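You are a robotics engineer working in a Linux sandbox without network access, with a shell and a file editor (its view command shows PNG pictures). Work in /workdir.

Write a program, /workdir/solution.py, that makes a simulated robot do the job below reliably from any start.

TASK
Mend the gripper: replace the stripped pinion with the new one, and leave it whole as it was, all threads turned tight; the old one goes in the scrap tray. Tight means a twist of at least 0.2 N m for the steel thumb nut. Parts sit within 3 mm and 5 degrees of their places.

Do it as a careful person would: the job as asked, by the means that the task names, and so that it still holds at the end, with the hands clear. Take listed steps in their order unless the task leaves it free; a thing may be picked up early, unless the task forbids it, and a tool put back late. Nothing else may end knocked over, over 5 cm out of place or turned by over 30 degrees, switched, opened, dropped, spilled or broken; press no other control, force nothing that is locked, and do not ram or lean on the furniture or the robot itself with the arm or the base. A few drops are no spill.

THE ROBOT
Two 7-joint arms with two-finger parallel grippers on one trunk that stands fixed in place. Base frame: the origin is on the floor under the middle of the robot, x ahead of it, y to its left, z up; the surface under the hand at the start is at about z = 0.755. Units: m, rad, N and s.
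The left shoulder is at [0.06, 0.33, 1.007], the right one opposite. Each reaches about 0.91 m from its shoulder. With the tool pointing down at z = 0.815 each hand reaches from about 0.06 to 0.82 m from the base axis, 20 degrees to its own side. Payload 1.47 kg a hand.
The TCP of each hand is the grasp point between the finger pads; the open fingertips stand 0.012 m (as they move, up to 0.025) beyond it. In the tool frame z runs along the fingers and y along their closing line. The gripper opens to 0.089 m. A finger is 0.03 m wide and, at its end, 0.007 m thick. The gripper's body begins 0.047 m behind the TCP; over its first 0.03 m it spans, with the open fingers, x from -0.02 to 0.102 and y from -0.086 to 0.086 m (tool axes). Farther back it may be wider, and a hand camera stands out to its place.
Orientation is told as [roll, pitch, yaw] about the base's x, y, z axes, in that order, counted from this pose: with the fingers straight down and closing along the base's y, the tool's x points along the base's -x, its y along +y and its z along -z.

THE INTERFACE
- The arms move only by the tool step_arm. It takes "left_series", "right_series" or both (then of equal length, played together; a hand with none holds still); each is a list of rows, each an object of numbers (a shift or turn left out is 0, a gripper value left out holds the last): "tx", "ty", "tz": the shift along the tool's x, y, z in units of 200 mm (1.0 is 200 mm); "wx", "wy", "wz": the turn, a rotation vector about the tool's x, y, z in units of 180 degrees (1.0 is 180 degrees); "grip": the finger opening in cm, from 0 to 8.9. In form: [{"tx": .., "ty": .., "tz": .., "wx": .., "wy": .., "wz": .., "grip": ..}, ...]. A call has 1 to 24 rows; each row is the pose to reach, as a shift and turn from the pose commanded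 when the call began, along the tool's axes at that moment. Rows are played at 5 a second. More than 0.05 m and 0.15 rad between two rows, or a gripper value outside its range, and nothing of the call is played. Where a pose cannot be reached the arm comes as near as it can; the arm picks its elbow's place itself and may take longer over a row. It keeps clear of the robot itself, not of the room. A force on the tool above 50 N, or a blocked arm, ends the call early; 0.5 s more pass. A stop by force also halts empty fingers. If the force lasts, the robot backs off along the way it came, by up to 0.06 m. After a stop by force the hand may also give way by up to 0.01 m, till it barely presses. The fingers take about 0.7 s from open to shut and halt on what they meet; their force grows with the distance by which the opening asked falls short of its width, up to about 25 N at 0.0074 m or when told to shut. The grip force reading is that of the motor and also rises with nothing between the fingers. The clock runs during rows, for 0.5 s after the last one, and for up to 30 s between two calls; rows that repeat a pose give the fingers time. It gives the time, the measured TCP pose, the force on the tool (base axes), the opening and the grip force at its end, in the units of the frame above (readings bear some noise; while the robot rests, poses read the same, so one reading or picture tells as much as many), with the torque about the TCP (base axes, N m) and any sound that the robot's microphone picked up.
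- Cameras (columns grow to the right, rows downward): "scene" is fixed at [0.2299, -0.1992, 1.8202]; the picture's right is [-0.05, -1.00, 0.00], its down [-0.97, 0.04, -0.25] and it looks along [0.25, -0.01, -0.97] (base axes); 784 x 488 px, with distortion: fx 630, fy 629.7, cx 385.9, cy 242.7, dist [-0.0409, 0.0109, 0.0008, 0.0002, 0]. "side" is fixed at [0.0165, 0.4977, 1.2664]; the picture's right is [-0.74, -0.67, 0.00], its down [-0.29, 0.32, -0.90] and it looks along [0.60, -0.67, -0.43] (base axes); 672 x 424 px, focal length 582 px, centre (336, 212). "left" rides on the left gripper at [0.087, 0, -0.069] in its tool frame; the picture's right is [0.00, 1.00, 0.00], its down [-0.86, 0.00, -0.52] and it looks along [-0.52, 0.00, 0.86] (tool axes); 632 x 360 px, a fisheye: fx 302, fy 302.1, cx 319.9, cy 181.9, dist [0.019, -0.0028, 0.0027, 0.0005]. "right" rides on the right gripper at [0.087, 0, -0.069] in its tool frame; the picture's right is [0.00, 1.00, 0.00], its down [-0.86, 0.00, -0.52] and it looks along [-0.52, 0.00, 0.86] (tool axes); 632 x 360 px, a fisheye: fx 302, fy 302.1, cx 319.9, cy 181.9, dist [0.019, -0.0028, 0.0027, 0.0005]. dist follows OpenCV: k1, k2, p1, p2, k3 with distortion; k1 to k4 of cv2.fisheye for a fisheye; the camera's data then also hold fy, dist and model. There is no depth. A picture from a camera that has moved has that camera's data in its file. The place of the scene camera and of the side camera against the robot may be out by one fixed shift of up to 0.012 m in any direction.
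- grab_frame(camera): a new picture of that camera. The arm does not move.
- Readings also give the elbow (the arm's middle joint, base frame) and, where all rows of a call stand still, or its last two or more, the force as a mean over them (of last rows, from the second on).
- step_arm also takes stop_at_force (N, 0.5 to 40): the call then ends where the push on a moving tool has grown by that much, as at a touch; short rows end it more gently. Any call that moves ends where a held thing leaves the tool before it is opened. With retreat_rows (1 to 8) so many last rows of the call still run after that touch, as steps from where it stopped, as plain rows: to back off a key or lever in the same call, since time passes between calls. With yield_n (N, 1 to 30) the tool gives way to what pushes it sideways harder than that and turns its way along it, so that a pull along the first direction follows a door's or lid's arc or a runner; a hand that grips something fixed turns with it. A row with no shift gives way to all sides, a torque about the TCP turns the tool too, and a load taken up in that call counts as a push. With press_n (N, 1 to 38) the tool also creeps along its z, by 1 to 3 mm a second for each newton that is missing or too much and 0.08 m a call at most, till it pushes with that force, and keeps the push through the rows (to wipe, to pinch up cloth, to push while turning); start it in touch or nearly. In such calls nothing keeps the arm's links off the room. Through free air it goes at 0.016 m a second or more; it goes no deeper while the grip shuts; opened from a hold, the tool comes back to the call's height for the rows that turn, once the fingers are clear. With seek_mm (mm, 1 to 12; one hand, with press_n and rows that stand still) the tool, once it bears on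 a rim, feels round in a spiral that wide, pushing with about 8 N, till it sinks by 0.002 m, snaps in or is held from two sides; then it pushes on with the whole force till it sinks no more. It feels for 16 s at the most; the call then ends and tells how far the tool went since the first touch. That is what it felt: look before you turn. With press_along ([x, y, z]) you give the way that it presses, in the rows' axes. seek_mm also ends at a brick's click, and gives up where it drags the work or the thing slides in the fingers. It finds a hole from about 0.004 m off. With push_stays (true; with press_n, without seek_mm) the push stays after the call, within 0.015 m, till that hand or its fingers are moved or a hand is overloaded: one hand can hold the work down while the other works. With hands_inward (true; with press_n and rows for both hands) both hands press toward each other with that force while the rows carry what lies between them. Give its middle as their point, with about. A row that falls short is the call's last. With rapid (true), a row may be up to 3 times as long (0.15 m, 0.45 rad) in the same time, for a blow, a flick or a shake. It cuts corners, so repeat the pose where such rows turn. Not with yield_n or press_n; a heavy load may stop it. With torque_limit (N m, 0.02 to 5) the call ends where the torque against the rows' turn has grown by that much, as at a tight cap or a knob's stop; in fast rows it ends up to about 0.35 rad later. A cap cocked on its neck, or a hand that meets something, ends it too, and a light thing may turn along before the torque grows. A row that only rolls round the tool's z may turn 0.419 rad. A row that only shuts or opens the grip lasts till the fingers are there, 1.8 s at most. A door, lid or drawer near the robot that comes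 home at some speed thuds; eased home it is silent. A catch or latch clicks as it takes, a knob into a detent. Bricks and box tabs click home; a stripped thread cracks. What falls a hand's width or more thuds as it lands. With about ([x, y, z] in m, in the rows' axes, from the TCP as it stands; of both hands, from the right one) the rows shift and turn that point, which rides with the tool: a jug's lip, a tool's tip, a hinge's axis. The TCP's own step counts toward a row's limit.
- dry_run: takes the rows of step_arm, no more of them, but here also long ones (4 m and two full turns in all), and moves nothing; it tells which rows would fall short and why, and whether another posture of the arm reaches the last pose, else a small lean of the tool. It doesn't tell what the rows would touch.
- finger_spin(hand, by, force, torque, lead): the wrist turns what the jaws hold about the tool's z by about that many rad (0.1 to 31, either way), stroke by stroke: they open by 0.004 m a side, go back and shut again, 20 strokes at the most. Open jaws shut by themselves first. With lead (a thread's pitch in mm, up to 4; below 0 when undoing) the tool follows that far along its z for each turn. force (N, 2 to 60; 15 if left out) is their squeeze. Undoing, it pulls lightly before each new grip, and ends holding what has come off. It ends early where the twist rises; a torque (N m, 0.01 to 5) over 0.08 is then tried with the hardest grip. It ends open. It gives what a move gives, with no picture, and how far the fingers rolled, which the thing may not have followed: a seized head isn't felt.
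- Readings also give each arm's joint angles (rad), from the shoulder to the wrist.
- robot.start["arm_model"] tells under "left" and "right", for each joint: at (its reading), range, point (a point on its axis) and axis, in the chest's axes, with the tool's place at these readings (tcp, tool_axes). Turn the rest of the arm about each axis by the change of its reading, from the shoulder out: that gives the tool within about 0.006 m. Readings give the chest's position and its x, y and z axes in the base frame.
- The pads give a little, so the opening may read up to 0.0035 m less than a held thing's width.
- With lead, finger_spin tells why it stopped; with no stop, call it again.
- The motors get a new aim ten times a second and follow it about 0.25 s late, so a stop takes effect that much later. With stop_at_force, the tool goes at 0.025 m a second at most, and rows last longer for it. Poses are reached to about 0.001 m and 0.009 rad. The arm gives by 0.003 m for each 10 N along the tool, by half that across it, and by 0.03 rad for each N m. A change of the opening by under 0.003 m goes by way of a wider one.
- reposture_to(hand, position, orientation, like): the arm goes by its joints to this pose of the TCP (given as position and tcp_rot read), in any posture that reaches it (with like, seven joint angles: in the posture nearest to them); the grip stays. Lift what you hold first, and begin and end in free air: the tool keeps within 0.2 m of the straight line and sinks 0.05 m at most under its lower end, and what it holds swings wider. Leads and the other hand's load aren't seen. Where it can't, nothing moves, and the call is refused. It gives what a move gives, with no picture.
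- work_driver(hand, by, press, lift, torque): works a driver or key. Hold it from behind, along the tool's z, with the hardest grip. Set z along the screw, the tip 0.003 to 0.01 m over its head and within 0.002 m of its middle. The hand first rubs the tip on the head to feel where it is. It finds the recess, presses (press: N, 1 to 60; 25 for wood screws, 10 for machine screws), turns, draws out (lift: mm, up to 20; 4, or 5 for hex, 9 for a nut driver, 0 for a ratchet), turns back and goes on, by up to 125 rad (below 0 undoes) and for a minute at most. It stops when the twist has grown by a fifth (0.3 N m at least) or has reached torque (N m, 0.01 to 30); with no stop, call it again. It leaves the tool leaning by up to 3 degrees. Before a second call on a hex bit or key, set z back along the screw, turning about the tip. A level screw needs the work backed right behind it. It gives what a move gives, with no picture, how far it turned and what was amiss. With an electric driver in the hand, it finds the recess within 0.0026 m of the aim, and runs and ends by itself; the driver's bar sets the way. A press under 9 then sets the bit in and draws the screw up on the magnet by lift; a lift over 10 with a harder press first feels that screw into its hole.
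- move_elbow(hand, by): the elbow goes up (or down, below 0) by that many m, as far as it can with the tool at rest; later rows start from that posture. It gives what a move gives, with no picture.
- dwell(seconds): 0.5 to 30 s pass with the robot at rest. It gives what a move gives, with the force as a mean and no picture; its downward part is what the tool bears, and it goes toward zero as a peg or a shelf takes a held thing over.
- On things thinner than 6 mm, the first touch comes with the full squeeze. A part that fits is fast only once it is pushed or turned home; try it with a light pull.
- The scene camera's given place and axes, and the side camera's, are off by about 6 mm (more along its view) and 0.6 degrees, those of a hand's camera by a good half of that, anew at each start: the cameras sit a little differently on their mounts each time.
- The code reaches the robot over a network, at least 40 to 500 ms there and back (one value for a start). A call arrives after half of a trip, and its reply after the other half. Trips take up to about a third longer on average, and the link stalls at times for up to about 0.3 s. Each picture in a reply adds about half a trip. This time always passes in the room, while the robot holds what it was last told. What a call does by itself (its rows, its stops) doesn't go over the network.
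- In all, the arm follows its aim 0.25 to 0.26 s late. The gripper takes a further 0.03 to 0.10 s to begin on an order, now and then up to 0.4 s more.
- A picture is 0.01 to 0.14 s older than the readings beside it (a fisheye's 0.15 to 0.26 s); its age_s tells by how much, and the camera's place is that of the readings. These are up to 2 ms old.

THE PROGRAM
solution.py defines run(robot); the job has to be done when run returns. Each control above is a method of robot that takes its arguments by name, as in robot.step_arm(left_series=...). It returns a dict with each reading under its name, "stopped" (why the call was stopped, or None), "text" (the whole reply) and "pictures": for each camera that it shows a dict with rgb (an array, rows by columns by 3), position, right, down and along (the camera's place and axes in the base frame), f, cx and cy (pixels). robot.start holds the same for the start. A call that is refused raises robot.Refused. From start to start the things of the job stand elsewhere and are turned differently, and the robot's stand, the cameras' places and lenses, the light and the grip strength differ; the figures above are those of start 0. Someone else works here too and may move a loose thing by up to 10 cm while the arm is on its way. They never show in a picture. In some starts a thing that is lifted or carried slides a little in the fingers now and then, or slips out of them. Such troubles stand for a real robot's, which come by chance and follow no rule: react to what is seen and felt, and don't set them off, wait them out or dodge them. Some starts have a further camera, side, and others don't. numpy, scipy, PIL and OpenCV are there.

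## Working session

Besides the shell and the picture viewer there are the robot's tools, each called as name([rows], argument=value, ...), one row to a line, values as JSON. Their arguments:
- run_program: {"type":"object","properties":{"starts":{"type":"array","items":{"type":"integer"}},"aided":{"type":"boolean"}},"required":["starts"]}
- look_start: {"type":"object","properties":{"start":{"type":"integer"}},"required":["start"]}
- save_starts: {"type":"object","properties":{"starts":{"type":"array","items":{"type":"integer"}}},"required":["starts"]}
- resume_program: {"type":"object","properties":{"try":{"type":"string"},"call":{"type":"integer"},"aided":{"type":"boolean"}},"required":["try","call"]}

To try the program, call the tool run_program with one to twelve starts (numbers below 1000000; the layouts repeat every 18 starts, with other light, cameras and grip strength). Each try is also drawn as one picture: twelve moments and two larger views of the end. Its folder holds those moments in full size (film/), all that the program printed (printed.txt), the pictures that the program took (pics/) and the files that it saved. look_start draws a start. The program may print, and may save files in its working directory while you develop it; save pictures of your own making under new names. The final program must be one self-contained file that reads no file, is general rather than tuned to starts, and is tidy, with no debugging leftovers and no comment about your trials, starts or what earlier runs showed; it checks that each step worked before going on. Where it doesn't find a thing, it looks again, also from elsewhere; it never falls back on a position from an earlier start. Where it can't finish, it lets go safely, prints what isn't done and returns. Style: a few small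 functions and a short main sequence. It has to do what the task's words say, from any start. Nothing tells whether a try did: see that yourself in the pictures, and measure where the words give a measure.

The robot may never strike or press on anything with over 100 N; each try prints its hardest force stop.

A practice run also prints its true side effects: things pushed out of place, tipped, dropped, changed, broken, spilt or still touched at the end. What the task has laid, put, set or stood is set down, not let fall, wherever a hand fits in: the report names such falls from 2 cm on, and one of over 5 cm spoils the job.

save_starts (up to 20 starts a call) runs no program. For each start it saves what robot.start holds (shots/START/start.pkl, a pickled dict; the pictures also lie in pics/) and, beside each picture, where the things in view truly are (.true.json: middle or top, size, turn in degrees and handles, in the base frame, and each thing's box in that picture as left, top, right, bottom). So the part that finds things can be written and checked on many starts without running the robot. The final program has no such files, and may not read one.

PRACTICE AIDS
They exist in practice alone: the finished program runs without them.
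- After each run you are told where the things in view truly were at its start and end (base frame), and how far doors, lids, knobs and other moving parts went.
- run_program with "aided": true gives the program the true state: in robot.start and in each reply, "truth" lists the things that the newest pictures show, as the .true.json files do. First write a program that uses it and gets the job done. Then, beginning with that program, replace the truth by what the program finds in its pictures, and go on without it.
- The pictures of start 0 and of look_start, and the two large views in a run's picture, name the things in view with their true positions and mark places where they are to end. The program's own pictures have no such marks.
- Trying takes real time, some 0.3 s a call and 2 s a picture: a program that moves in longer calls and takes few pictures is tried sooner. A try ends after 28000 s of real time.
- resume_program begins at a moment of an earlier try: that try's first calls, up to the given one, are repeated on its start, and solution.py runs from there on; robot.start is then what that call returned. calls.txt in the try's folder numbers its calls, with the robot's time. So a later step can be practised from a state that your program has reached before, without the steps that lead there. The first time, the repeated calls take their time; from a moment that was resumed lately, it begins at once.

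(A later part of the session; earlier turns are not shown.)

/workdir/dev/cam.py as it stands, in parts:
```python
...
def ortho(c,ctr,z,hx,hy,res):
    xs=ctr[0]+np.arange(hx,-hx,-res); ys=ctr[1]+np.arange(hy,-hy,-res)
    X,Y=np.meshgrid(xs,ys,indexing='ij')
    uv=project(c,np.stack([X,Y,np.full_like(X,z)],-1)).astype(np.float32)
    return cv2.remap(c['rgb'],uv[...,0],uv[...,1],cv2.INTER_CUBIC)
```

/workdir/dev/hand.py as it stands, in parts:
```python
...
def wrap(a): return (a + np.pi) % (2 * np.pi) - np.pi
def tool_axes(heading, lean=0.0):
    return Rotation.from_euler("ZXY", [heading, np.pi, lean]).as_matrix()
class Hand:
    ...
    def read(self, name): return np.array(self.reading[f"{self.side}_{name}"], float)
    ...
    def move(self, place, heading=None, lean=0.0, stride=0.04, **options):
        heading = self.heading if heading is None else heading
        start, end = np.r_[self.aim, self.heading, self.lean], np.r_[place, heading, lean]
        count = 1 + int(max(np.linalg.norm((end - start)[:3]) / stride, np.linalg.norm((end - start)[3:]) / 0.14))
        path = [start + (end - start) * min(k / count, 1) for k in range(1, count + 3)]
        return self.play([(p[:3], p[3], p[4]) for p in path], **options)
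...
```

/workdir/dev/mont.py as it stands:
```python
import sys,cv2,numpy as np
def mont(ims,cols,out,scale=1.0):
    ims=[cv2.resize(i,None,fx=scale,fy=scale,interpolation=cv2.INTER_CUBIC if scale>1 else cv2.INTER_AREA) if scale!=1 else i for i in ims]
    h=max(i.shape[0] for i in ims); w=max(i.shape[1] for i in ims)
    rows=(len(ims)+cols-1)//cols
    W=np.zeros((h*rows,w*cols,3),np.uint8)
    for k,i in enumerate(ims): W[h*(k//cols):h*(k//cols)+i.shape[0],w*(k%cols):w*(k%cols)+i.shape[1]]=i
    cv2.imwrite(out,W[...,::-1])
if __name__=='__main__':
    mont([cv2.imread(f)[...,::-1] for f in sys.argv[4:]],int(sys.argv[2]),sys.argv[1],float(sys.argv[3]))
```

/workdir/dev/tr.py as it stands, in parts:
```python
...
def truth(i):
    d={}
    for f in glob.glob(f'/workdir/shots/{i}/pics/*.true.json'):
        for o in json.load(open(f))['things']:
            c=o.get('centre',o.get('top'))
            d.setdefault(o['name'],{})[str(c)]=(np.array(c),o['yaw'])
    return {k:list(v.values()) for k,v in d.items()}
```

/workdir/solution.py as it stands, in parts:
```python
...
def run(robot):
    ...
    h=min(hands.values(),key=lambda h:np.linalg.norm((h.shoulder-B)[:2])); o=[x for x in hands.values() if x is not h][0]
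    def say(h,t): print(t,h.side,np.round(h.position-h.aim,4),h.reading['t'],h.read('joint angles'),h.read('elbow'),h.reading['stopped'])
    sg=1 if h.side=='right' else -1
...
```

run_program(starts=[0,1,2,5,8,10,15,17], aided=true)

```text
start 0: the program ran to its end; ended at 41 s after 27 calls; force stops 0; side effects: none; picture: runs/012_start0/film.png
truly, at the start (base frame, m): pinion middle [0.458, -0.209, 0.767], turned 110.0 degrees; bronze sleeve middle [0.62, -0.12, 0.845], turned -90.0 degrees; bearing bridge middle [0.62, -0.12, 0.857], turned -90.0 degrees; steel thumb nut middle [0.62, -0.068, 0.869], turned -90.0 degrees; steel thumb nut middle [0.62, -0.172, 0.869], turned -90.0 degrees; stripped pinion middle [0.62, -0.12, 0.827], turned -90.0 degrees; scrap top [0.58, 0.09, 0.759], turned -90.0 degrees; scrap tray middle [0.58, 0.09, 0.769], turned -90.0 degrees
truly, at the end (base frame, m): pinion middle [0.458, -0.209, 0.767], turned 110.0 degrees; bronze sleeve middle [0.62, -0.12, 0.845], turned -90.0 degrees; bearing bridge middle [0.62, -0.12, 0.857], turned -90.0 degrees; steel thumb nut middle [0.62, -0.068, 0.869], turned -90.0 degrees; steel thumb nut middle [0.62, -0.172, 0.869], turned -90.0 degrees; stripped pinion middle [0.62, -0.12, 0.827], turned -90.0 degrees; scrap top [0.58, 0.09, 0.759], turned -90.0 degrees; scrap tray middle [0.58, 0.09, 0.769], turned -90.0 degrees; gripper leaflet middle [0.766, -0.435, 0.888], turned -93.0 degrees
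park left [-0.0008  0.0003 -0.0015] 3.3 [ 0.274 -0.696 -0.56   1.988 -0.353  1.763 -2.597] [-0.0792  0.3995  1.259 ] None
survey right [-0.0001 -0.0005  0.0007] 5.4 [ 1.944 -0.48  -1.201  1.943 -0.45   1.403 -2.276] [ 0.1496 -0.4215  1.2787] None
survey right [-0.0011  0.0002 -0.0008] 8.0 [ 1.484 -0.843 -1.018  2.089 -0.689  1.583 -2.491] [ 0.0897 -0.5339  1.222 ] None
cal right [-0.0004  0.0002 -0.0002] 10.9 [ 2.721 -0.789 -1.874  1.33  -0.744  1.532 -2.375] [ 0.2783 -0.3734  1.2029] None
cal right [-0.0001 -0.0006 -0.0002] 12.8 [ 2.676 -0.855 -1.897  1.48  -0.813  1.389 -2.325] [ 0.2894 -0.3904  1.1865] None
cal right [ 0.0004 -0.0003 -0.0009] 15.4 [ 2.848 -0.833 -2.059  1.316 -0.723  1.403 -1.602] [ 0.2975 -0.3535  1.1867] None
cal right [-0.0005 -0.0012  0.0002] 18.1 [ 2.777 -0.684 -2.129  1.485 -0.592  1.3   -0.866] [ 0.2698 -0.3617  1.2131] None
cal right [ 0.0002 -0.0007  0.0003] 21.3 [ 2.887 -0.7   -2.176  1.396 -0.572  1.342  0.379] [ 0.2741 -0.3418  1.2159] None
touch right [0. 0. 0.] 30.0 [ 2.698 -0.853 -1.998  1.546 -0.801  1.272 -0.752] [ 0.292  -0.3901  1.1817] stopped in row 7 (right hand): the force on the tool changed by as much as was asked; the commanded pose now lies on the row's line, as far along as the tool got
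[ 0.6199 -0.1209  0.8863]
pin right [ 0.     -0.0005 -0.0004] 36.4 [ 1.857 -0.859 -1.319  2.251 -0.866  1.3   -1.656] [ 0.1677 -0.5208  1.2089] None
pin right [ 0.0001  0.0006 -0.0001] 38.4 [ 1.948 -0.871 -1.543  2.335 -1.014  1.122 -1.595] [ 0.1906 -0.5193  1.2009] None

start 1: the program ran to its end; ended at 37 s after 27 calls; force stops 0; side effects: none; picture: runs/012_start1/film.png
truly, at the start (base frame, m): pinion middle [0.56, -0.319, 0.767], turned -78.0 degrees; bronze sleeve middle [0.57, -0.07, 0.845], turned -90.0 degrees; bearing bridge middle [0.57, -0.07, 0.857], turned -90.0 degrees; steel thumb nut middle [0.57, -0.018, 0.869], turned -90.0 degrees; steel thumb nut middle [0.57, -0.122, 0.869], turned -90.0 degrees; stripped pinion middle [0.57, -0.07, 0.827], turned -90.0 degrees; scrap top [0.546, 0.073, 0.763], turned -8.0 degrees; scrap tray middle [0.546, 0.074, 0.773], turned -8.0 degrees; gripper leaflet middle [0.731, -0.365, 0.888], turned -89.0 degrees
truly, at the end (base frame, m): pinion middle [0.56, -0.319, 0.767], turned -78.0 degrees; bronze sleeve middle [0.57, -0.07, 0.845], turned -90.0 degrees; bearing bridge middle [0.57, -0.07, 0.857], turned -90.0 degrees; steel thumb nut middle [0.57, -0.018, 0.869], turned -90.0 degrees; steel thumb nut middle [0.57, -0.122, 0.869], turned -90.0 degrees; stripped pinion middle [0.57, -0.07, 0.827], turned -90.0 degrees; scrap top [0.546, 0.073, 0.763], turned -8.0 degrees; gripper leaflet middle [0.731, -0.365, 0.888], turned -89.0 degrees
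park left [-0.002  -0.0013  0.    ] 3.2 [ 0.274 -0.703 -0.553  1.99  -0.354  1.766 -2.592] [-0.0829  0.3992  1.2602] None
survey right [-0.0005  0.0017  0.    ] 5.2 [ 1.571 -0.262 -0.815  2.012 -0.195  1.316 -2.32 ] [ 0.0992 -0.3713  1.3024] None
survey right [-0.0009  0.0023 -0.0019] 7.5 [ 1.262 -0.733 -0.789  2.243 -0.497  1.477 -2.471] [ 0.0445 -0.5033  1.2487] None
cal right [-0.0012  0.0002 -0.0003] 10.0 [ 1.269  0.548 -1.068  1.499  0.483  1.381 -2.972] [ 0.1554 -0.1769  1.2447] None
cal right [0.     0.0006 0.0004] 11.6 [ 1.237  0.571 -0.97   1.639  0.497  1.201 -2.986] [ 0.16   -0.171   1.2345] None
cal right [-0.0007  0.     -0.0007] 13.9 [ 1.227  0.721 -1.059  1.471  0.634  1.323 -2.241] [ 0.1748 -0.1443  1.2085] None
cal right [-0.0005  0.0002 -0.0002] 16.2 [ 1.381  0.738 -1.246  1.607  0.719  1.326 -1.545] [ 0.1454 -0.1331  1.2119] None
cal right [-0.0002  0.0004  0.0001] 19.1 [ 1.412  0.909 -1.393  1.494  0.89   1.477 -0.342] [ 0.147  -0.1042  1.1812] None
touch right [0. 0. 0.] 27.0 [ 1.358  0.787 -1.175  1.676  0.77   1.218 -1.571] [ 0.156  -0.1223  1.1977] stopped in row 7 (right hand): the force on the tool changed by as much as was asked; the commanded pose now lies on the row's line, as far along as the tool got
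[ 0.5707 -0.0695  0.8863]
pin right [-0.0019 -0.0017 -0.0005] 32.7 [ 1.133  0.37  -1.222  1.993  0.401  1.056 -2.892] [ 0.1605 -0.2429  1.2754] None
pin right [-0.0006 -0.0007 -0.0014] 34.4 [ 0.915  0.45  -0.956  2.073  0.49   0.862 -2.944] [ 0.1895 -0.2343  1.2576] None

start 2: the program ran to its end; ended at 44 s after 27 calls; force stops 0; side effects: none; picture: runs/012_start2/film.png
truly, at the start (base frame, m): pinion middle [0.506, -0.244, 0.767], turned 65.0 degrees; bronze sleeve middle [0.62, -0.02, 0.845], turned -90.0 degrees; bearing bridge middle [0.62, -0.02, 0.857], turned -90.0 degrees; steel thumb nut middle [0.62, 0.032, 0.869], turned -90.0 degrees; steel thumb nut middle [0.62, -0.072, 0.869], turned -90.0 degrees; stripped pinion middle [0.62, -0.02, 0.827], turned -90.0 degrees; scrap top [0.608, 0.127, 0.763], turned 78.0 degrees
truly, at the end (base frame, m): pinion middle [0.506, -0.244, 0.767], turned 65.0 degrees; bronze sleeve middle [0.62, -0.02, 0.845], turned -90.0 degrees; bearing bridge middle [0.62, -0.02, 0.857], turned -90.0 degrees; steel thumb nut middle [0.62, 0.032, 0.869], turned -90.0 degrees; steel thumb nut middle [0.62, -0.072, 0.869], turned -90.0 degrees; stripped pinion middle [0.62, -0.02, 0.827], turned -90.0 degrees; scrap top [0.608, 0.127, 0.763], turned 78.0 degrees; gripper leaflet middle [0.742, -0.324, 0.888], turned -96.0 degrees
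park left [ 0.0008  0.0001 -0.0028] 2.9 [ 0.663 -0.894 -0.681  1.965 -0.545  1.892 -2.354] [-0.0791  0.4819  1.2201] None
survey right [-0.001  -0.0002 -0.0029] 5.2 [ 1.019  0.066 -0.36   1.766  0.024  1.314 -2.487] [ 0.11   -0.2865  1.2962] None
survey right [-0.0026 -0.0022 -0.0012] 8.1 [ 0.88  -0.307 -0.529  2.101 -0.159  1.309 -2.73 ] [ 0.0527 -0.3803  1.301 ] None
cal right [ 0.0023  0.0017 -0.0006] 11.2 [ 0.75   0.677 -0.429  1.042  0.265  1.471 -2.759] [ 0.2392 -0.1962  1.2073] None
cal right [ 0.0021  0.001  -0.0003] 13.3 [ 0.805  0.684 -0.459  1.243  0.297  1.279 -2.791] [ 0.2328 -0.1851  1.2023] None
cal right [0.0008 0.0001 0.0007] 16.2 [ 0.796  0.824 -0.531  1.     0.384  1.405 -2.004] [ 0.2509 -0.1728  1.1725] None
cal right [-0.0003 -0.0011 -0.0002] 19.1 [ 0.948  0.726 -0.703  1.239  0.461  1.332 -1.304] [ 0.217 -0.168  1.2  ] None
cal right [ 0.0001 -0.0007 -0.0001] 22.6 [ 1.023  0.866 -0.899  1.075  0.642  1.463 -0.089] [ 0.2228 -0.146   1.17  ] None
touch right [0. 0. 0.] 31.9 [ 0.976  0.785 -0.717  1.319  0.517  1.225 -1.337] [ 0.2182 -0.1577  1.1863] stopped in row 7 (right hand): the force on the tool changed by as much as was asked; the commanded pose now lies on the row's line, as far along as the tool got
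[ 0.6211 -0.02    0.8861]
pin right [-0.0012 -0.0017 -0.0014] 38.7 [ 0.983 -0.003 -0.794  2.19  -0.005  0.951 -2.428] [ 0.11   -0.3228  1.3007] None
pin right [-0.0013 -0.0031 -0.0011] 41.0 [ 1.007  0.199 -0.831  2.276  0.22   0.744 -2.597] [ 0.1407 -0.274   1.2853] None

start 5: the program ran to its end; ended at 46 s after 31 calls; force stops 0; side effects: none; picture: runs/012_start5/film.png
truly, at the start (base frame, m): pinion middle [0.51, 0.238, 0.771], turned -94.0 degrees; bronze sleeve middle [0.42, 0.23, 0.845], turned -90.0 degrees; bearing bridge middle [0.42, 0.23, 0.857], turned -90.0 degrees; steel thumb nut middle [0.42, 0.282, 0.869], turned -90.0 degrees; steel thumb nut middle [0.42, 0.178, 0.869], turned -90.0 degrees; stripped pinion middle [0.42, 0.23, 0.827], turned -90.0 degrees; scrap top [0.38, 0.44, 0.759], turned -90.0 degrees; gripper leaflet middle [0.501, -0.081, 0.888], turned -87.0 degrees; scrap tray middle [0.38, 0.44, 0.769], turned -90.0 degrees
truly, at the end (base frame, m): pinion middle [0.51, 0.238, 0.771], turned -94.0 degrees; bronze sleeve middle [0.42, 0.23, 0.845], turned -90.0 degrees; bearing bridge middle [0.42, 0.23, 0.857], turned -90.0 degrees; steel thumb nut middle [0.42, 0.282, 0.869], turned -90.0 degrees; steel thumb nut middle [0.42, 0.178, 0.869], turned -90.0 degrees; stripped pinion middle [0.42, 0.23, 0.827], turned -90.0 degrees; scrap top [0.38, 0.44, 0.759], turned -90.0 degrees; scrap tray middle [0.38, 0.44, 0.769], turned -90.0 degrees
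park right [ 0.0026  0.0005 -0.0046] 4.3 [ 0.365 -0.735 -0.599  1.995 -0.396  1.77  -2.543] [-0.084  -0.4157  1.2528] None
survey left [ 0.0001 -0.0015  0.0025] 7.1 [-0.677 -1.276  0.564  2.482  0.559  1.84   2.81 ] [-0.1289  0.1422  1.1341] None
survey left [0.0036 0.0815 0.0013] 8.7 [-0.674 -1.3    0.771  2.3    0.791  1.915  3.051] [-0.133   0.1319  1.1213] None
cal left [0.0001 0.0855 0.0014] 11.4 [-1.323 -0.922  0.984  2.265  0.728  1.522  2.513] [0.0509 0.1101 1.206 ] None
cal left [-0.0014  0.0862  0.0027] 13.1 [-1.323 -0.944  1.117  2.41   0.838  1.37   2.477] [0.0507 0.1024 1.1988] None
cal left [-0.0005  0.0864  0.0003] 15.8 [-1.616 -1.237  1.147  2.3    1.04   1.641  3.061] [0.1163 0.0604 1.1238] None
cal left [0.0131 0.1001 0.001 ] 17.3 [-2.129 -2.021  0.757  2.257  1.44   2.466  3.06 ] [0.2376 0.1094 0.9125] None
cal left [0.0113 0.0726 0.035 ] 21.8 [-2.386 -2.016  0.518  2.145  1.422  2.683  3.061] [0.2835 0.1569 0.9229] None
touch left [0.0237 0.1302 0.0349] 34.8 [-1.888 -1.712  1.098  2.302  1.344  2.018  0.07 ] [0.1967 0.0674 0.9911] None
[0.4437 0.3602 0.9049]
pin left [-0.1543  0.1565  0.0326] 41.9 [-1.995 -1.782  0.867  2.447  1.129  2.18   1.349] [0.2148 0.0767 0.9759] None
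pin left [-0.1536  0.1542  0.035 ] 43.9 [-1.731 -1.686  1.147  2.609  1.255  1.89   1.487] [0.1522 0.0465 0.9923] None

start 8: the program ran to its end; ended at 46 s after 31 calls; force stops 0; side effects: none; picture: runs/012_start8/film.png
truly, at the start (base frame, m): pinion middle [0.539, -0.131, 0.767], turned -76.0 degrees; bronze sleeve middle [0.62, 0.03, 0.845], turned -90.0 degrees; bearing bridge middle [0.62, 0.03, 0.857], turned -90.0 degrees; steel thumb nut middle [0.62, 0.082, 0.869], turned -90.0 degrees; steel thumb nut middle [0.62, -0.022, 0.869], turned -90.0 degrees; stripped pinion middle [0.62, 0.03, 0.827], turned -90.0 degrees; scrap top [0.58, 0.24, 0.759], turned -90.0 degrees; scrap tray middle [0.58, 0.24, 0.769], turned -90.0 degrees
truly, at the end (base frame, m): pinion middle [0.539, -0.131, 0.767], turned -76.0 degrees; bronze sleeve middle [0.62, 0.03, 0.845], turned -90.0 degrees; bearing bridge middle [0.62, 0.03, 0.857], turned -90.0 degrees; steel thumb nut middle [0.62, 0.082, 0.869], turned -90.0 degrees; steel thumb nut middle [0.62, -0.022, 0.869], turned -90.0 degrees; stripped pinion middle [0.62, 0.03, 0.827], turned -90.0 degrees; scrap top [0.58, 0.24, 0.759], turned -90.0 degrees; gripper leaflet middle [0.741, -0.276, 0.888], turned -87.0 degrees; scrap tray middle [0.58, 0.24, 0.769], turned -90.0 degrees
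park right [-0.0005 -0.002   0.0011] 3.2 [ 0.567 -0.833 -0.661  1.96  -0.497  1.861 -2.423] [-0.083  -0.4581  1.2367] None
survey left [-0.0011  0.0003 -0.0003] 5.2 [ 1.093  0.044 -0.447  1.787  0.019  1.316 -2.499] [0.1069 0.2859 1.2988] None
survey left [-0.0009  0.0013  0.0013] 7.5 [ 1.098  0.641 -0.349  0.958  0.206  1.571 -2.327] [0.1768 0.1464 1.2122] None
cal left [ 0.0018 -0.0022  0.0007] 10.0 [ 0.737  0.648 -0.41   1.082  0.244  1.457 -2.766] [0.232  0.2009 1.2128] None
cal left [ 0.0018 -0.0051  0.001 ] 11.5 [ 0.78   0.665 -0.426  1.264  0.269  1.271 -2.787] [0.2303 0.1924 1.2081] None
cal left [-0.0012 -0.0008  0.0004] 13.8 [ 0.812  0.707 -0.569  1.213  0.368  1.321 -2.094] [0.233  0.1869 1.1991] None
cal left [ 0.0005 -0.0011  0.0008] 16.1 [ 0.925  0.702 -0.668  1.26   0.424  1.318 -1.3  ] [0.2197 0.1747 1.2043] None
cal left [ 0.0004  0.0001 -0.0001] 25.1 [ 1.157  0.88  -1.19   1.3    0.801  1.464  1.611] [0.1998 0.1272 1.1787] None
touch left [0. 0. 0.] 36.4 [ 0.951  0.74  -0.67   1.368  0.466  1.189 -1.333] [0.2207 0.1619 1.1987] stopped in row 7 (left hand): the force on the tool changed by as much as was asked; the commanded pose now lies on the row's line, as far along as the tool got
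[0.6197 0.0306 0.8865]
pin left [0.0006 0.002  0.0005] 42.3 [ 1.03   0.794 -0.466  1.089  0.339  1.33  -2.012] [0.2054 0.1335 1.1802] None
pin left [-0.0004  0.003   0.0026] 44.0 [ 1.03   0.845 -0.424  1.225  0.349  1.147 -2.032] [0.207  0.1272 1.1648] None

start 10: the program ran to its end; ended at 53 s after 31 calls; force stops 0; side effects: none; picture: runs/012_start10/film.png
truly, at the start (base frame, m): pinion middle [0.445, -0.241, 0.767], turned -167.0 degrees; bearing bridge middle [0.62, 0.03, 0.857], turned -90.0 degrees; steel thumb nut middle [0.62, 0.082, 0.869], turned -90.0 degrees; steel thumb nut middle [0.62, -0.022, 0.869], turned -90.0 degrees; stripped pinion middle [0.62, 0.03, 0.827], turned -90.0 degrees; scrap top [0.604, 0.166, 0.764], turned -11.0 degrees; scrap tray middle [0.604, 0.167, 0.773], turned -11.0 degrees
truly, at the end (base frame, m): pinion middle [0.445, -0.241, 0.767], turned -167.0 degrees; bearing bridge middle [0.62, 0.03, 0.857], turned -90.0 degrees; steel thumb nut middle [0.62, 0.082, 0.869], turned -90.0 degrees; steel thumb nut middle [0.62, -0.022, 0.869], turned -90.0 degrees; stripped pinion middle [0.62, 0.03, 0.827], turned -90.0 degrees; scrap top [0.604, 0.166, 0.764], turned -11.0 degrees; gripper leaflet middle [0.78, -0.288, 0.888], turned -89.0 degrees
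park right [-0.0005  0.0002  0.0001] 3.3 [ 0.557 -0.829 -0.658  1.965 -0.485  1.854 -2.426] [-0.0836 -0.4583  1.2355] None
survey left [-0.0003  0.0003 -0.0011] 5.5 [ 1.539  0.066 -0.913  1.785  0.054  1.314 -2.527] [0.1043 0.2802 1.2971] None
survey left [ 0.     -0.0002  0.0002] 8.3 [ 1.274  0.723 -0.723  0.934  0.452  1.62  -2.428] [0.1549 0.128  1.2029] None
cal left [-0.0001  0.0009  0.0003] 11.2 [ 0.935  0.717 -0.775  1.096  0.48   1.497 -2.88 ] [0.2238 0.1741 1.2034] None
cal left [-0.0001  0.0008 -0.0005] 13.1 [ 0.993  0.744 -0.782  1.283  0.515  1.314 -2.92 ] [0.2105 0.162  1.1986] None
cal left [ 0.0002  0.0004 -0.0001] 15.9 [ 0.972  0.82  -0.894  1.187  0.616  1.4   -2.206] [0.2309 0.1574 1.1811] None
cal left [-0.0002  0.0002  0.0003] 18.6 [ 1.1    0.838 -1.016  1.248  0.693  1.408 -1.424] [0.2056 0.1418 1.1841] None
cal left [-0.0005  0.001   0.    ] 28.7 [ 1.21   1.044 -1.429  1.286  1.025  1.593  1.524] [0.199  0.1064 1.1465] None
touch left [0. 0. 0.] 41.2 [ 1.119  0.888 -0.993  1.34   0.74   1.299 -1.459] [0.2095 0.1261 1.1707] stopped in row 7 (left hand): the force on the tool changed by as much as was asked; the commanded pose now lies on the row's line, as far along as the tool got
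[0.6197 0.0305 0.8863]
pin left [0.0134 0.0208 0.0001] 47.9 [ 1.279  0.935 -0.709  0.934  0.557  1.431 -1.817] [0.1684 0.0928 1.1508] None
pin left [0.0144 0.0212 0.0004] 50.0 [ 1.325  0.991 -0.703  1.091  0.609  1.248 -1.864] [0.1567 0.0776 1.133 ] None

start 15: the program ran to its end; ended at 58 s after 31 calls; force stops 0; side effects: none; picture: runs/012_start15/film.png
truly, at the start (base frame, m): pinion middle [0.419, -0.088, 0.767], turned -120.0 degrees; bronze sleeve middle [0.52, 0.08, 0.845], turned -90.0 degrees; bearing bridge middle [0.52, 0.08, 0.857], turned -90.0 degrees; steel thumb nut middle [0.52, 0.132, 0.869], turned -90.0 degrees; steel thumb nut middle [0.52, 0.028, 0.869], turned -90.0 degrees; stripped pinion middle [0.52, 0.08, 0.827], turned -90.0 degrees; scrap top [0.48, 0.29, 0.759], turned -90.0 degrees; scrap tray middle [0.48, 0.29, 0.769], turned -90.0 degrees; gripper leaflet middle [0.669, -0.225, 0.888], turned -90.0 degrees
truly, at the end (base frame, m): pinion middle [0.419, -0.088, 0.767], turned -120.0 degrees; bronze sleeve middle [0.52, 0.08, 0.845], turned -90.0 degrees; bearing bridge middle [0.52, 0.08, 0.857], turned -90.0 degrees; steel thumb nut middle [0.52, 0.132, 0.869], turned -90.0 degrees; steel thumb nut middle [0.52, 0.028, 0.869], turned -90.0 degrees; stripped pinion middle [0.52, 0.08, 0.827], turned -90.0 degrees; scrap top [0.48, 0.29, 0.759], turned -90.0 degrees; gripper leaflet middle [0.669, -0.225, 0.888], turned -90.0 degrees
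park right [ 0.0002 -0.0008  0.0001] 3.6 [ 2.000e-03 -6.070e-01 -4.240e-01  1.993e+00 -2.390e-01  1.710e+00
 -2.744e+00] [-0.0677 -0.3497  1.2754] None
survey left [-0.001  -0.0004 -0.0001] 5.9 [ 1.297 -0.379 -0.49   2.159 -0.18   1.325 -2.262] [0.0674 0.3985 1.2962] None
survey left [ 0.0001  0.0005 -0.0002] 8.9 [ 1.347  0.208 -0.396  1.592  0.082  1.358 -2.201] [0.1017 0.2296 1.2848] None
cal left [ 0.0006 -0.0001  0.    ] 12.2 [ 1.093  0.202 -0.654  1.744  0.129  1.239 -2.737] [0.137  0.2548 1.2854] None
cal left [0.0011 0.0011 0.0007] 14.5 [ 1.061  0.255 -0.618  1.881  0.169  1.058 -2.766] [0.1421 0.2437 1.2788] None
cal left [-0.0007  0.      0.0003] 17.6 [ 1.114  0.297 -0.744  1.833  0.225  1.096 -2.07 ] [0.1472 0.237  1.2757] None
cal left [-0.0006 -0.0007 -0.0005] 20.6 [ 1.276  0.29  -0.857  1.873  0.248  1.086 -1.251] [0.1317 0.2279 1.2763] None
cal left [-0.001   0.0002  0.0001] 31.4 [ 1.649  0.576 -1.435  1.881  0.606  1.236  1.585] [0.0952 0.1644 1.2491] None
touch left [0. 0. 0.] 44.8 [ 1.26   0.38  -0.84   1.937  0.342  0.976 -1.311] [0.1424 0.2104 1.2659] stopped in row 7 (left hand): the force on the tool changed by as much as was asked; the commanded pose now lies on the row's line, as far along as the tool got
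[0.5196 0.0801 0.8865]
pin left [-0.0009  0.0003 -0.0004] 52.0 [ 1.4    0.365 -0.614  1.784  0.234  1.065 -1.916] [0.1134 0.1924 1.2646] None
pin left [-0.0009  0.0002  0.0002] 54.5 [ 1.379  0.482 -0.578  1.869  0.328  0.885 -1.977] [0.1224 0.1627 1.2459] None

start 17: the program ran to its end; ended at 36 s after 27 calls; force stops 0; side effects: none; picture: runs/012_start17/film.png
truly, at the start (base frame, m): pinion middle [0.478, -0.314, 0.767], turned -96.0 degrees; bronze sleeve middle [0.62, -0.07, 0.845], turned -90.0 degrees; bearing bridge middle [0.62, -0.07, 0.857], turned -90.0 degrees; steel thumb nut middle [0.62, -0.018, 0.869], turned -90.0 degrees; steel thumb nut middle [0.62, -0.122, 0.869], turned -90.0 degrees; stripped pinion middle [0.62, -0.07, 0.827], turned -90.0 degrees; scrap top [0.58, 0.14, 0.759], turned -90.0 degrees; scrap tray middle [0.58, 0.14, 0.769], turned -90.0 degrees
truly, at the end (base frame, m): pinion middle [0.478, -0.314, 0.767], turned -96.0 degrees; bronze sleeve middle [0.62, -0.07, 0.845], turned -90.0 degrees; bearing bridge middle [0.62, -0.07, 0.857], turned -90.0 degrees; steel thumb nut middle [0.62, -0.018, 0.869], turned -90.0 degrees; steel thumb nut middle [0.62, -0.122, 0.869], turned -90.0 degrees; stripped pinion middle [0.62, -0.07, 0.827], turned -90.0 degrees; scrap top [0.58, 0.14, 0.759], turned -90.0 degrees; gripper leaflet middle [0.773, -0.38, 0.888], turned -94.0 degrees
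park left [0.0005 0.001  0.0008] 3.0 [ 0.34  -0.714 -0.59   1.972 -0.38   1.782 -2.567] [-0.0795  0.4094  1.2567] None
survey right [ 0.0018 -0.0009 -0.0002] 4.8 [ 1.593 -0.059 -0.983  1.869 -0.052  1.307 -2.515] [ 0.1016 -0.3144  1.3009] None
survey right [-0.0001  0.0002  0.0003] 7.1 [ 1.346 -0.565 -0.941  2.101 -0.456  1.415 -2.58 ] [ 0.0708 -0.4678  1.2699] None
cal right [0.     0.001  0.0003] 9.7 [ 1.005  0.686 -0.916  1.22   0.529  1.473 -2.983] [ 0.2077 -0.1753  1.2135] None
cal right [-0.0017 -0.0003 -0.0002] 11.2 [ 1.058  0.717 -0.909  1.4    0.569  1.297 -3.023] [ 0.2053 -0.163   1.2046] None
cal right [ 0.0004  0.0003 -0.0001] 13.4 [ 1.007  0.86  -0.977  1.178  0.682  1.428 -2.231] [ 0.2241 -0.149   1.1737] None
cal right [0.0011 0.0001 0.0003] 15.8 [ 1.148  0.836 -1.134  1.356  0.752  1.401 -1.539] [ 0.1978 -0.1377  1.1897] None
cal right [ 0.0005  0.     -0.0002] 18.6 [ 1.176  0.974 -1.292  1.234  0.922  1.539 -0.312] [ 0.2017 -0.1159  1.1603] None
touch right [0. 0. 0.] 26.5 [ 1.171  0.908 -1.124  1.438  0.827  1.312 -1.58 ] [ 0.2024 -0.124   1.1711] stopped in row 7 (right hand): the force on the tool changed by as much as was asked; the commanded pose now lies on the row's line, as far along as the tool got
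[ 0.62   -0.0701  0.8864]
pin right [-0.0003  0.0006 -0.0015] 32.1 [ 1.955  0.302 -1.97   2.302  0.332  0.984 -2.84 ] [ 0.0747 -0.2482  1.2942] None
pin right [-0.001   0.0005  0.0021] 33.8 [ 1.812 -0.136 -1.772  2.403 -0.206  0.723 -2.426] [ 0.1218 -0.3682  1.294 ] None
```

```bash
cd /workdir; ls -ld --time-style=full-iso runs/* | tail -8 | cut -c30-
```

```text
 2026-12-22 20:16:15.612239870 +0000 runs/012_start0
 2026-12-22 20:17:05.608237625 +0000 runs/012_start1
 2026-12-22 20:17:21.356236918 +0000 runs/012_start10
 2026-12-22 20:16:37.600238883 +0000 runs/012_start15
 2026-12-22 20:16:59.876237882 +0000 runs/012_start17
 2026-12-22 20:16:23.060239536 +0000 runs/012_start2
 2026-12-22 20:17:15.060237200 +0000 runs/012_start5
 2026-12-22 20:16:26.160239396 +0000 runs/012_start8
```

```bash
cd /workdir
python3 -c "
import sys; sys.path.insert(0,'dev')
from mont import *; from cam import *; from tr import *
ims=[]
for i in [0,1,2,8,10,15,17,5]:
    L=pickle.load(open(f'runs/012_start{i}/log.pkl','rb'))
    B=truth(i)['bearing bridge'][0][0]
    ims.append(ortho(L[0],B+[-0.05,0,0],0.755,0.24,0.42,0.002))
mont(ims,4,'view/a.png')
ims=[]
for i in [0,1,2,8,10,15]:
    L=pickle.load(open(f'runs/012_start{i}/log.pkl','rb'))
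    B=truth(i)['bearing bridge'][0][0]
    for k in (2,3,5): ims.append(ortho(L[k],B,0.876,0.025,0.075,0.0003))
mont(ims,3,'view/b.png')
"
```

```text
(no output)
```

View /workdir/view/a.png

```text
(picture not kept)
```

View /workdir/view/b.png

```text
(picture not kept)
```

```bash
cd /workdir; ls dev runs
```

```text
dev:
base.py
c1.py
cam.py
e1.py
e2.py
e3.py
e4.py
e5.py
e6.py
e7.py
e8.py
hand.py
mont.py
tr.py

runs:
002_start4
004_start4
005_start4
006_start4
007_start4
008_start4
009_start4
010_start4
011_start4
012_start0
012_start1
012_start10
012_start15
012_start17
012_start2
012_start5
012_start8
```

```bash
cd /workdir; cat > dev/c2.py <<'EOF'
def run(robot):
    T=robot.start['truth']
    B=np.array([o for o in T if o['name']=='bearing bridge'][0]['centre'])
    hands={s:Hand(robot,s) for s in ('left','right')}
    h=min(hands.values(),key=lambda h:np.linalg.norm((h.shoulder-B)[:2])); o=[x for x in hands.values() if x is not h][0]
    def az(h,p): return np.arctan2(*(p-h.shoulder)[1::-1])
    def say(h,t): print(t,h.side[0],np.round(1000*(h.position-h.aim),1).tolist(),h.reading['t'],np.round(h.read('joint angles'),2).tolist(),h.read('elbow')[2],h.reading['stopped'])
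    def rep(h,p,hd):
        sg=1 if h.side=='left' else -1
        a=az(h,p)
        h.reading=robot.reposture_to(hand=h.side,position=list(map(float,p)),orientation=[0,0,float(wrap(hd-np.pi))],like=[float(-sg*a),0.3,0,1.6,0,1.3,float(sg*(hd-a))])
        h.aim,h.heading,h.aim_axes=p,hd,tool_axes(hd); say(h,'rep')
    rep(o,np.array([0.3,np.sign(o.shoulder[1])*0.55,1.15]),np.sign(o.shoulder[1])*1.5)
    C=np.array([B[0],B[1],0.93])
    rep(h,C+[-0.17,0,0.11],np.radians(120))
    for d,hd in [([0,0,0.05],120),([0,0.05,0],10),([-0.15,0.1,-0.1],120),([-0.1,-0.15,-0.1],90),([0,0,0],90)]:
        h.move(C+d,np.radians(hd)); say(h,'mv')
        if d[2]==0 or d[1]<0:
            h.reading=robot.move_elbow(hand=h.side,by=0.1); say(h,'elb')
    print(h.reading['text'][-200:])
    rep(h,C+[-0.15,0.1,0],np.radians(120)); rep(h,C+[-0.15,-0.1,0],np.radians(-150 if h.side=='left' else -100));rep(h,C+[-0.05,0,0],np.radians(90))
    h.move(h.aim); say(h,'mv')
EOF
cat dev/hand.py dev/c2.py > solution.py
```

```text
(no output)
```

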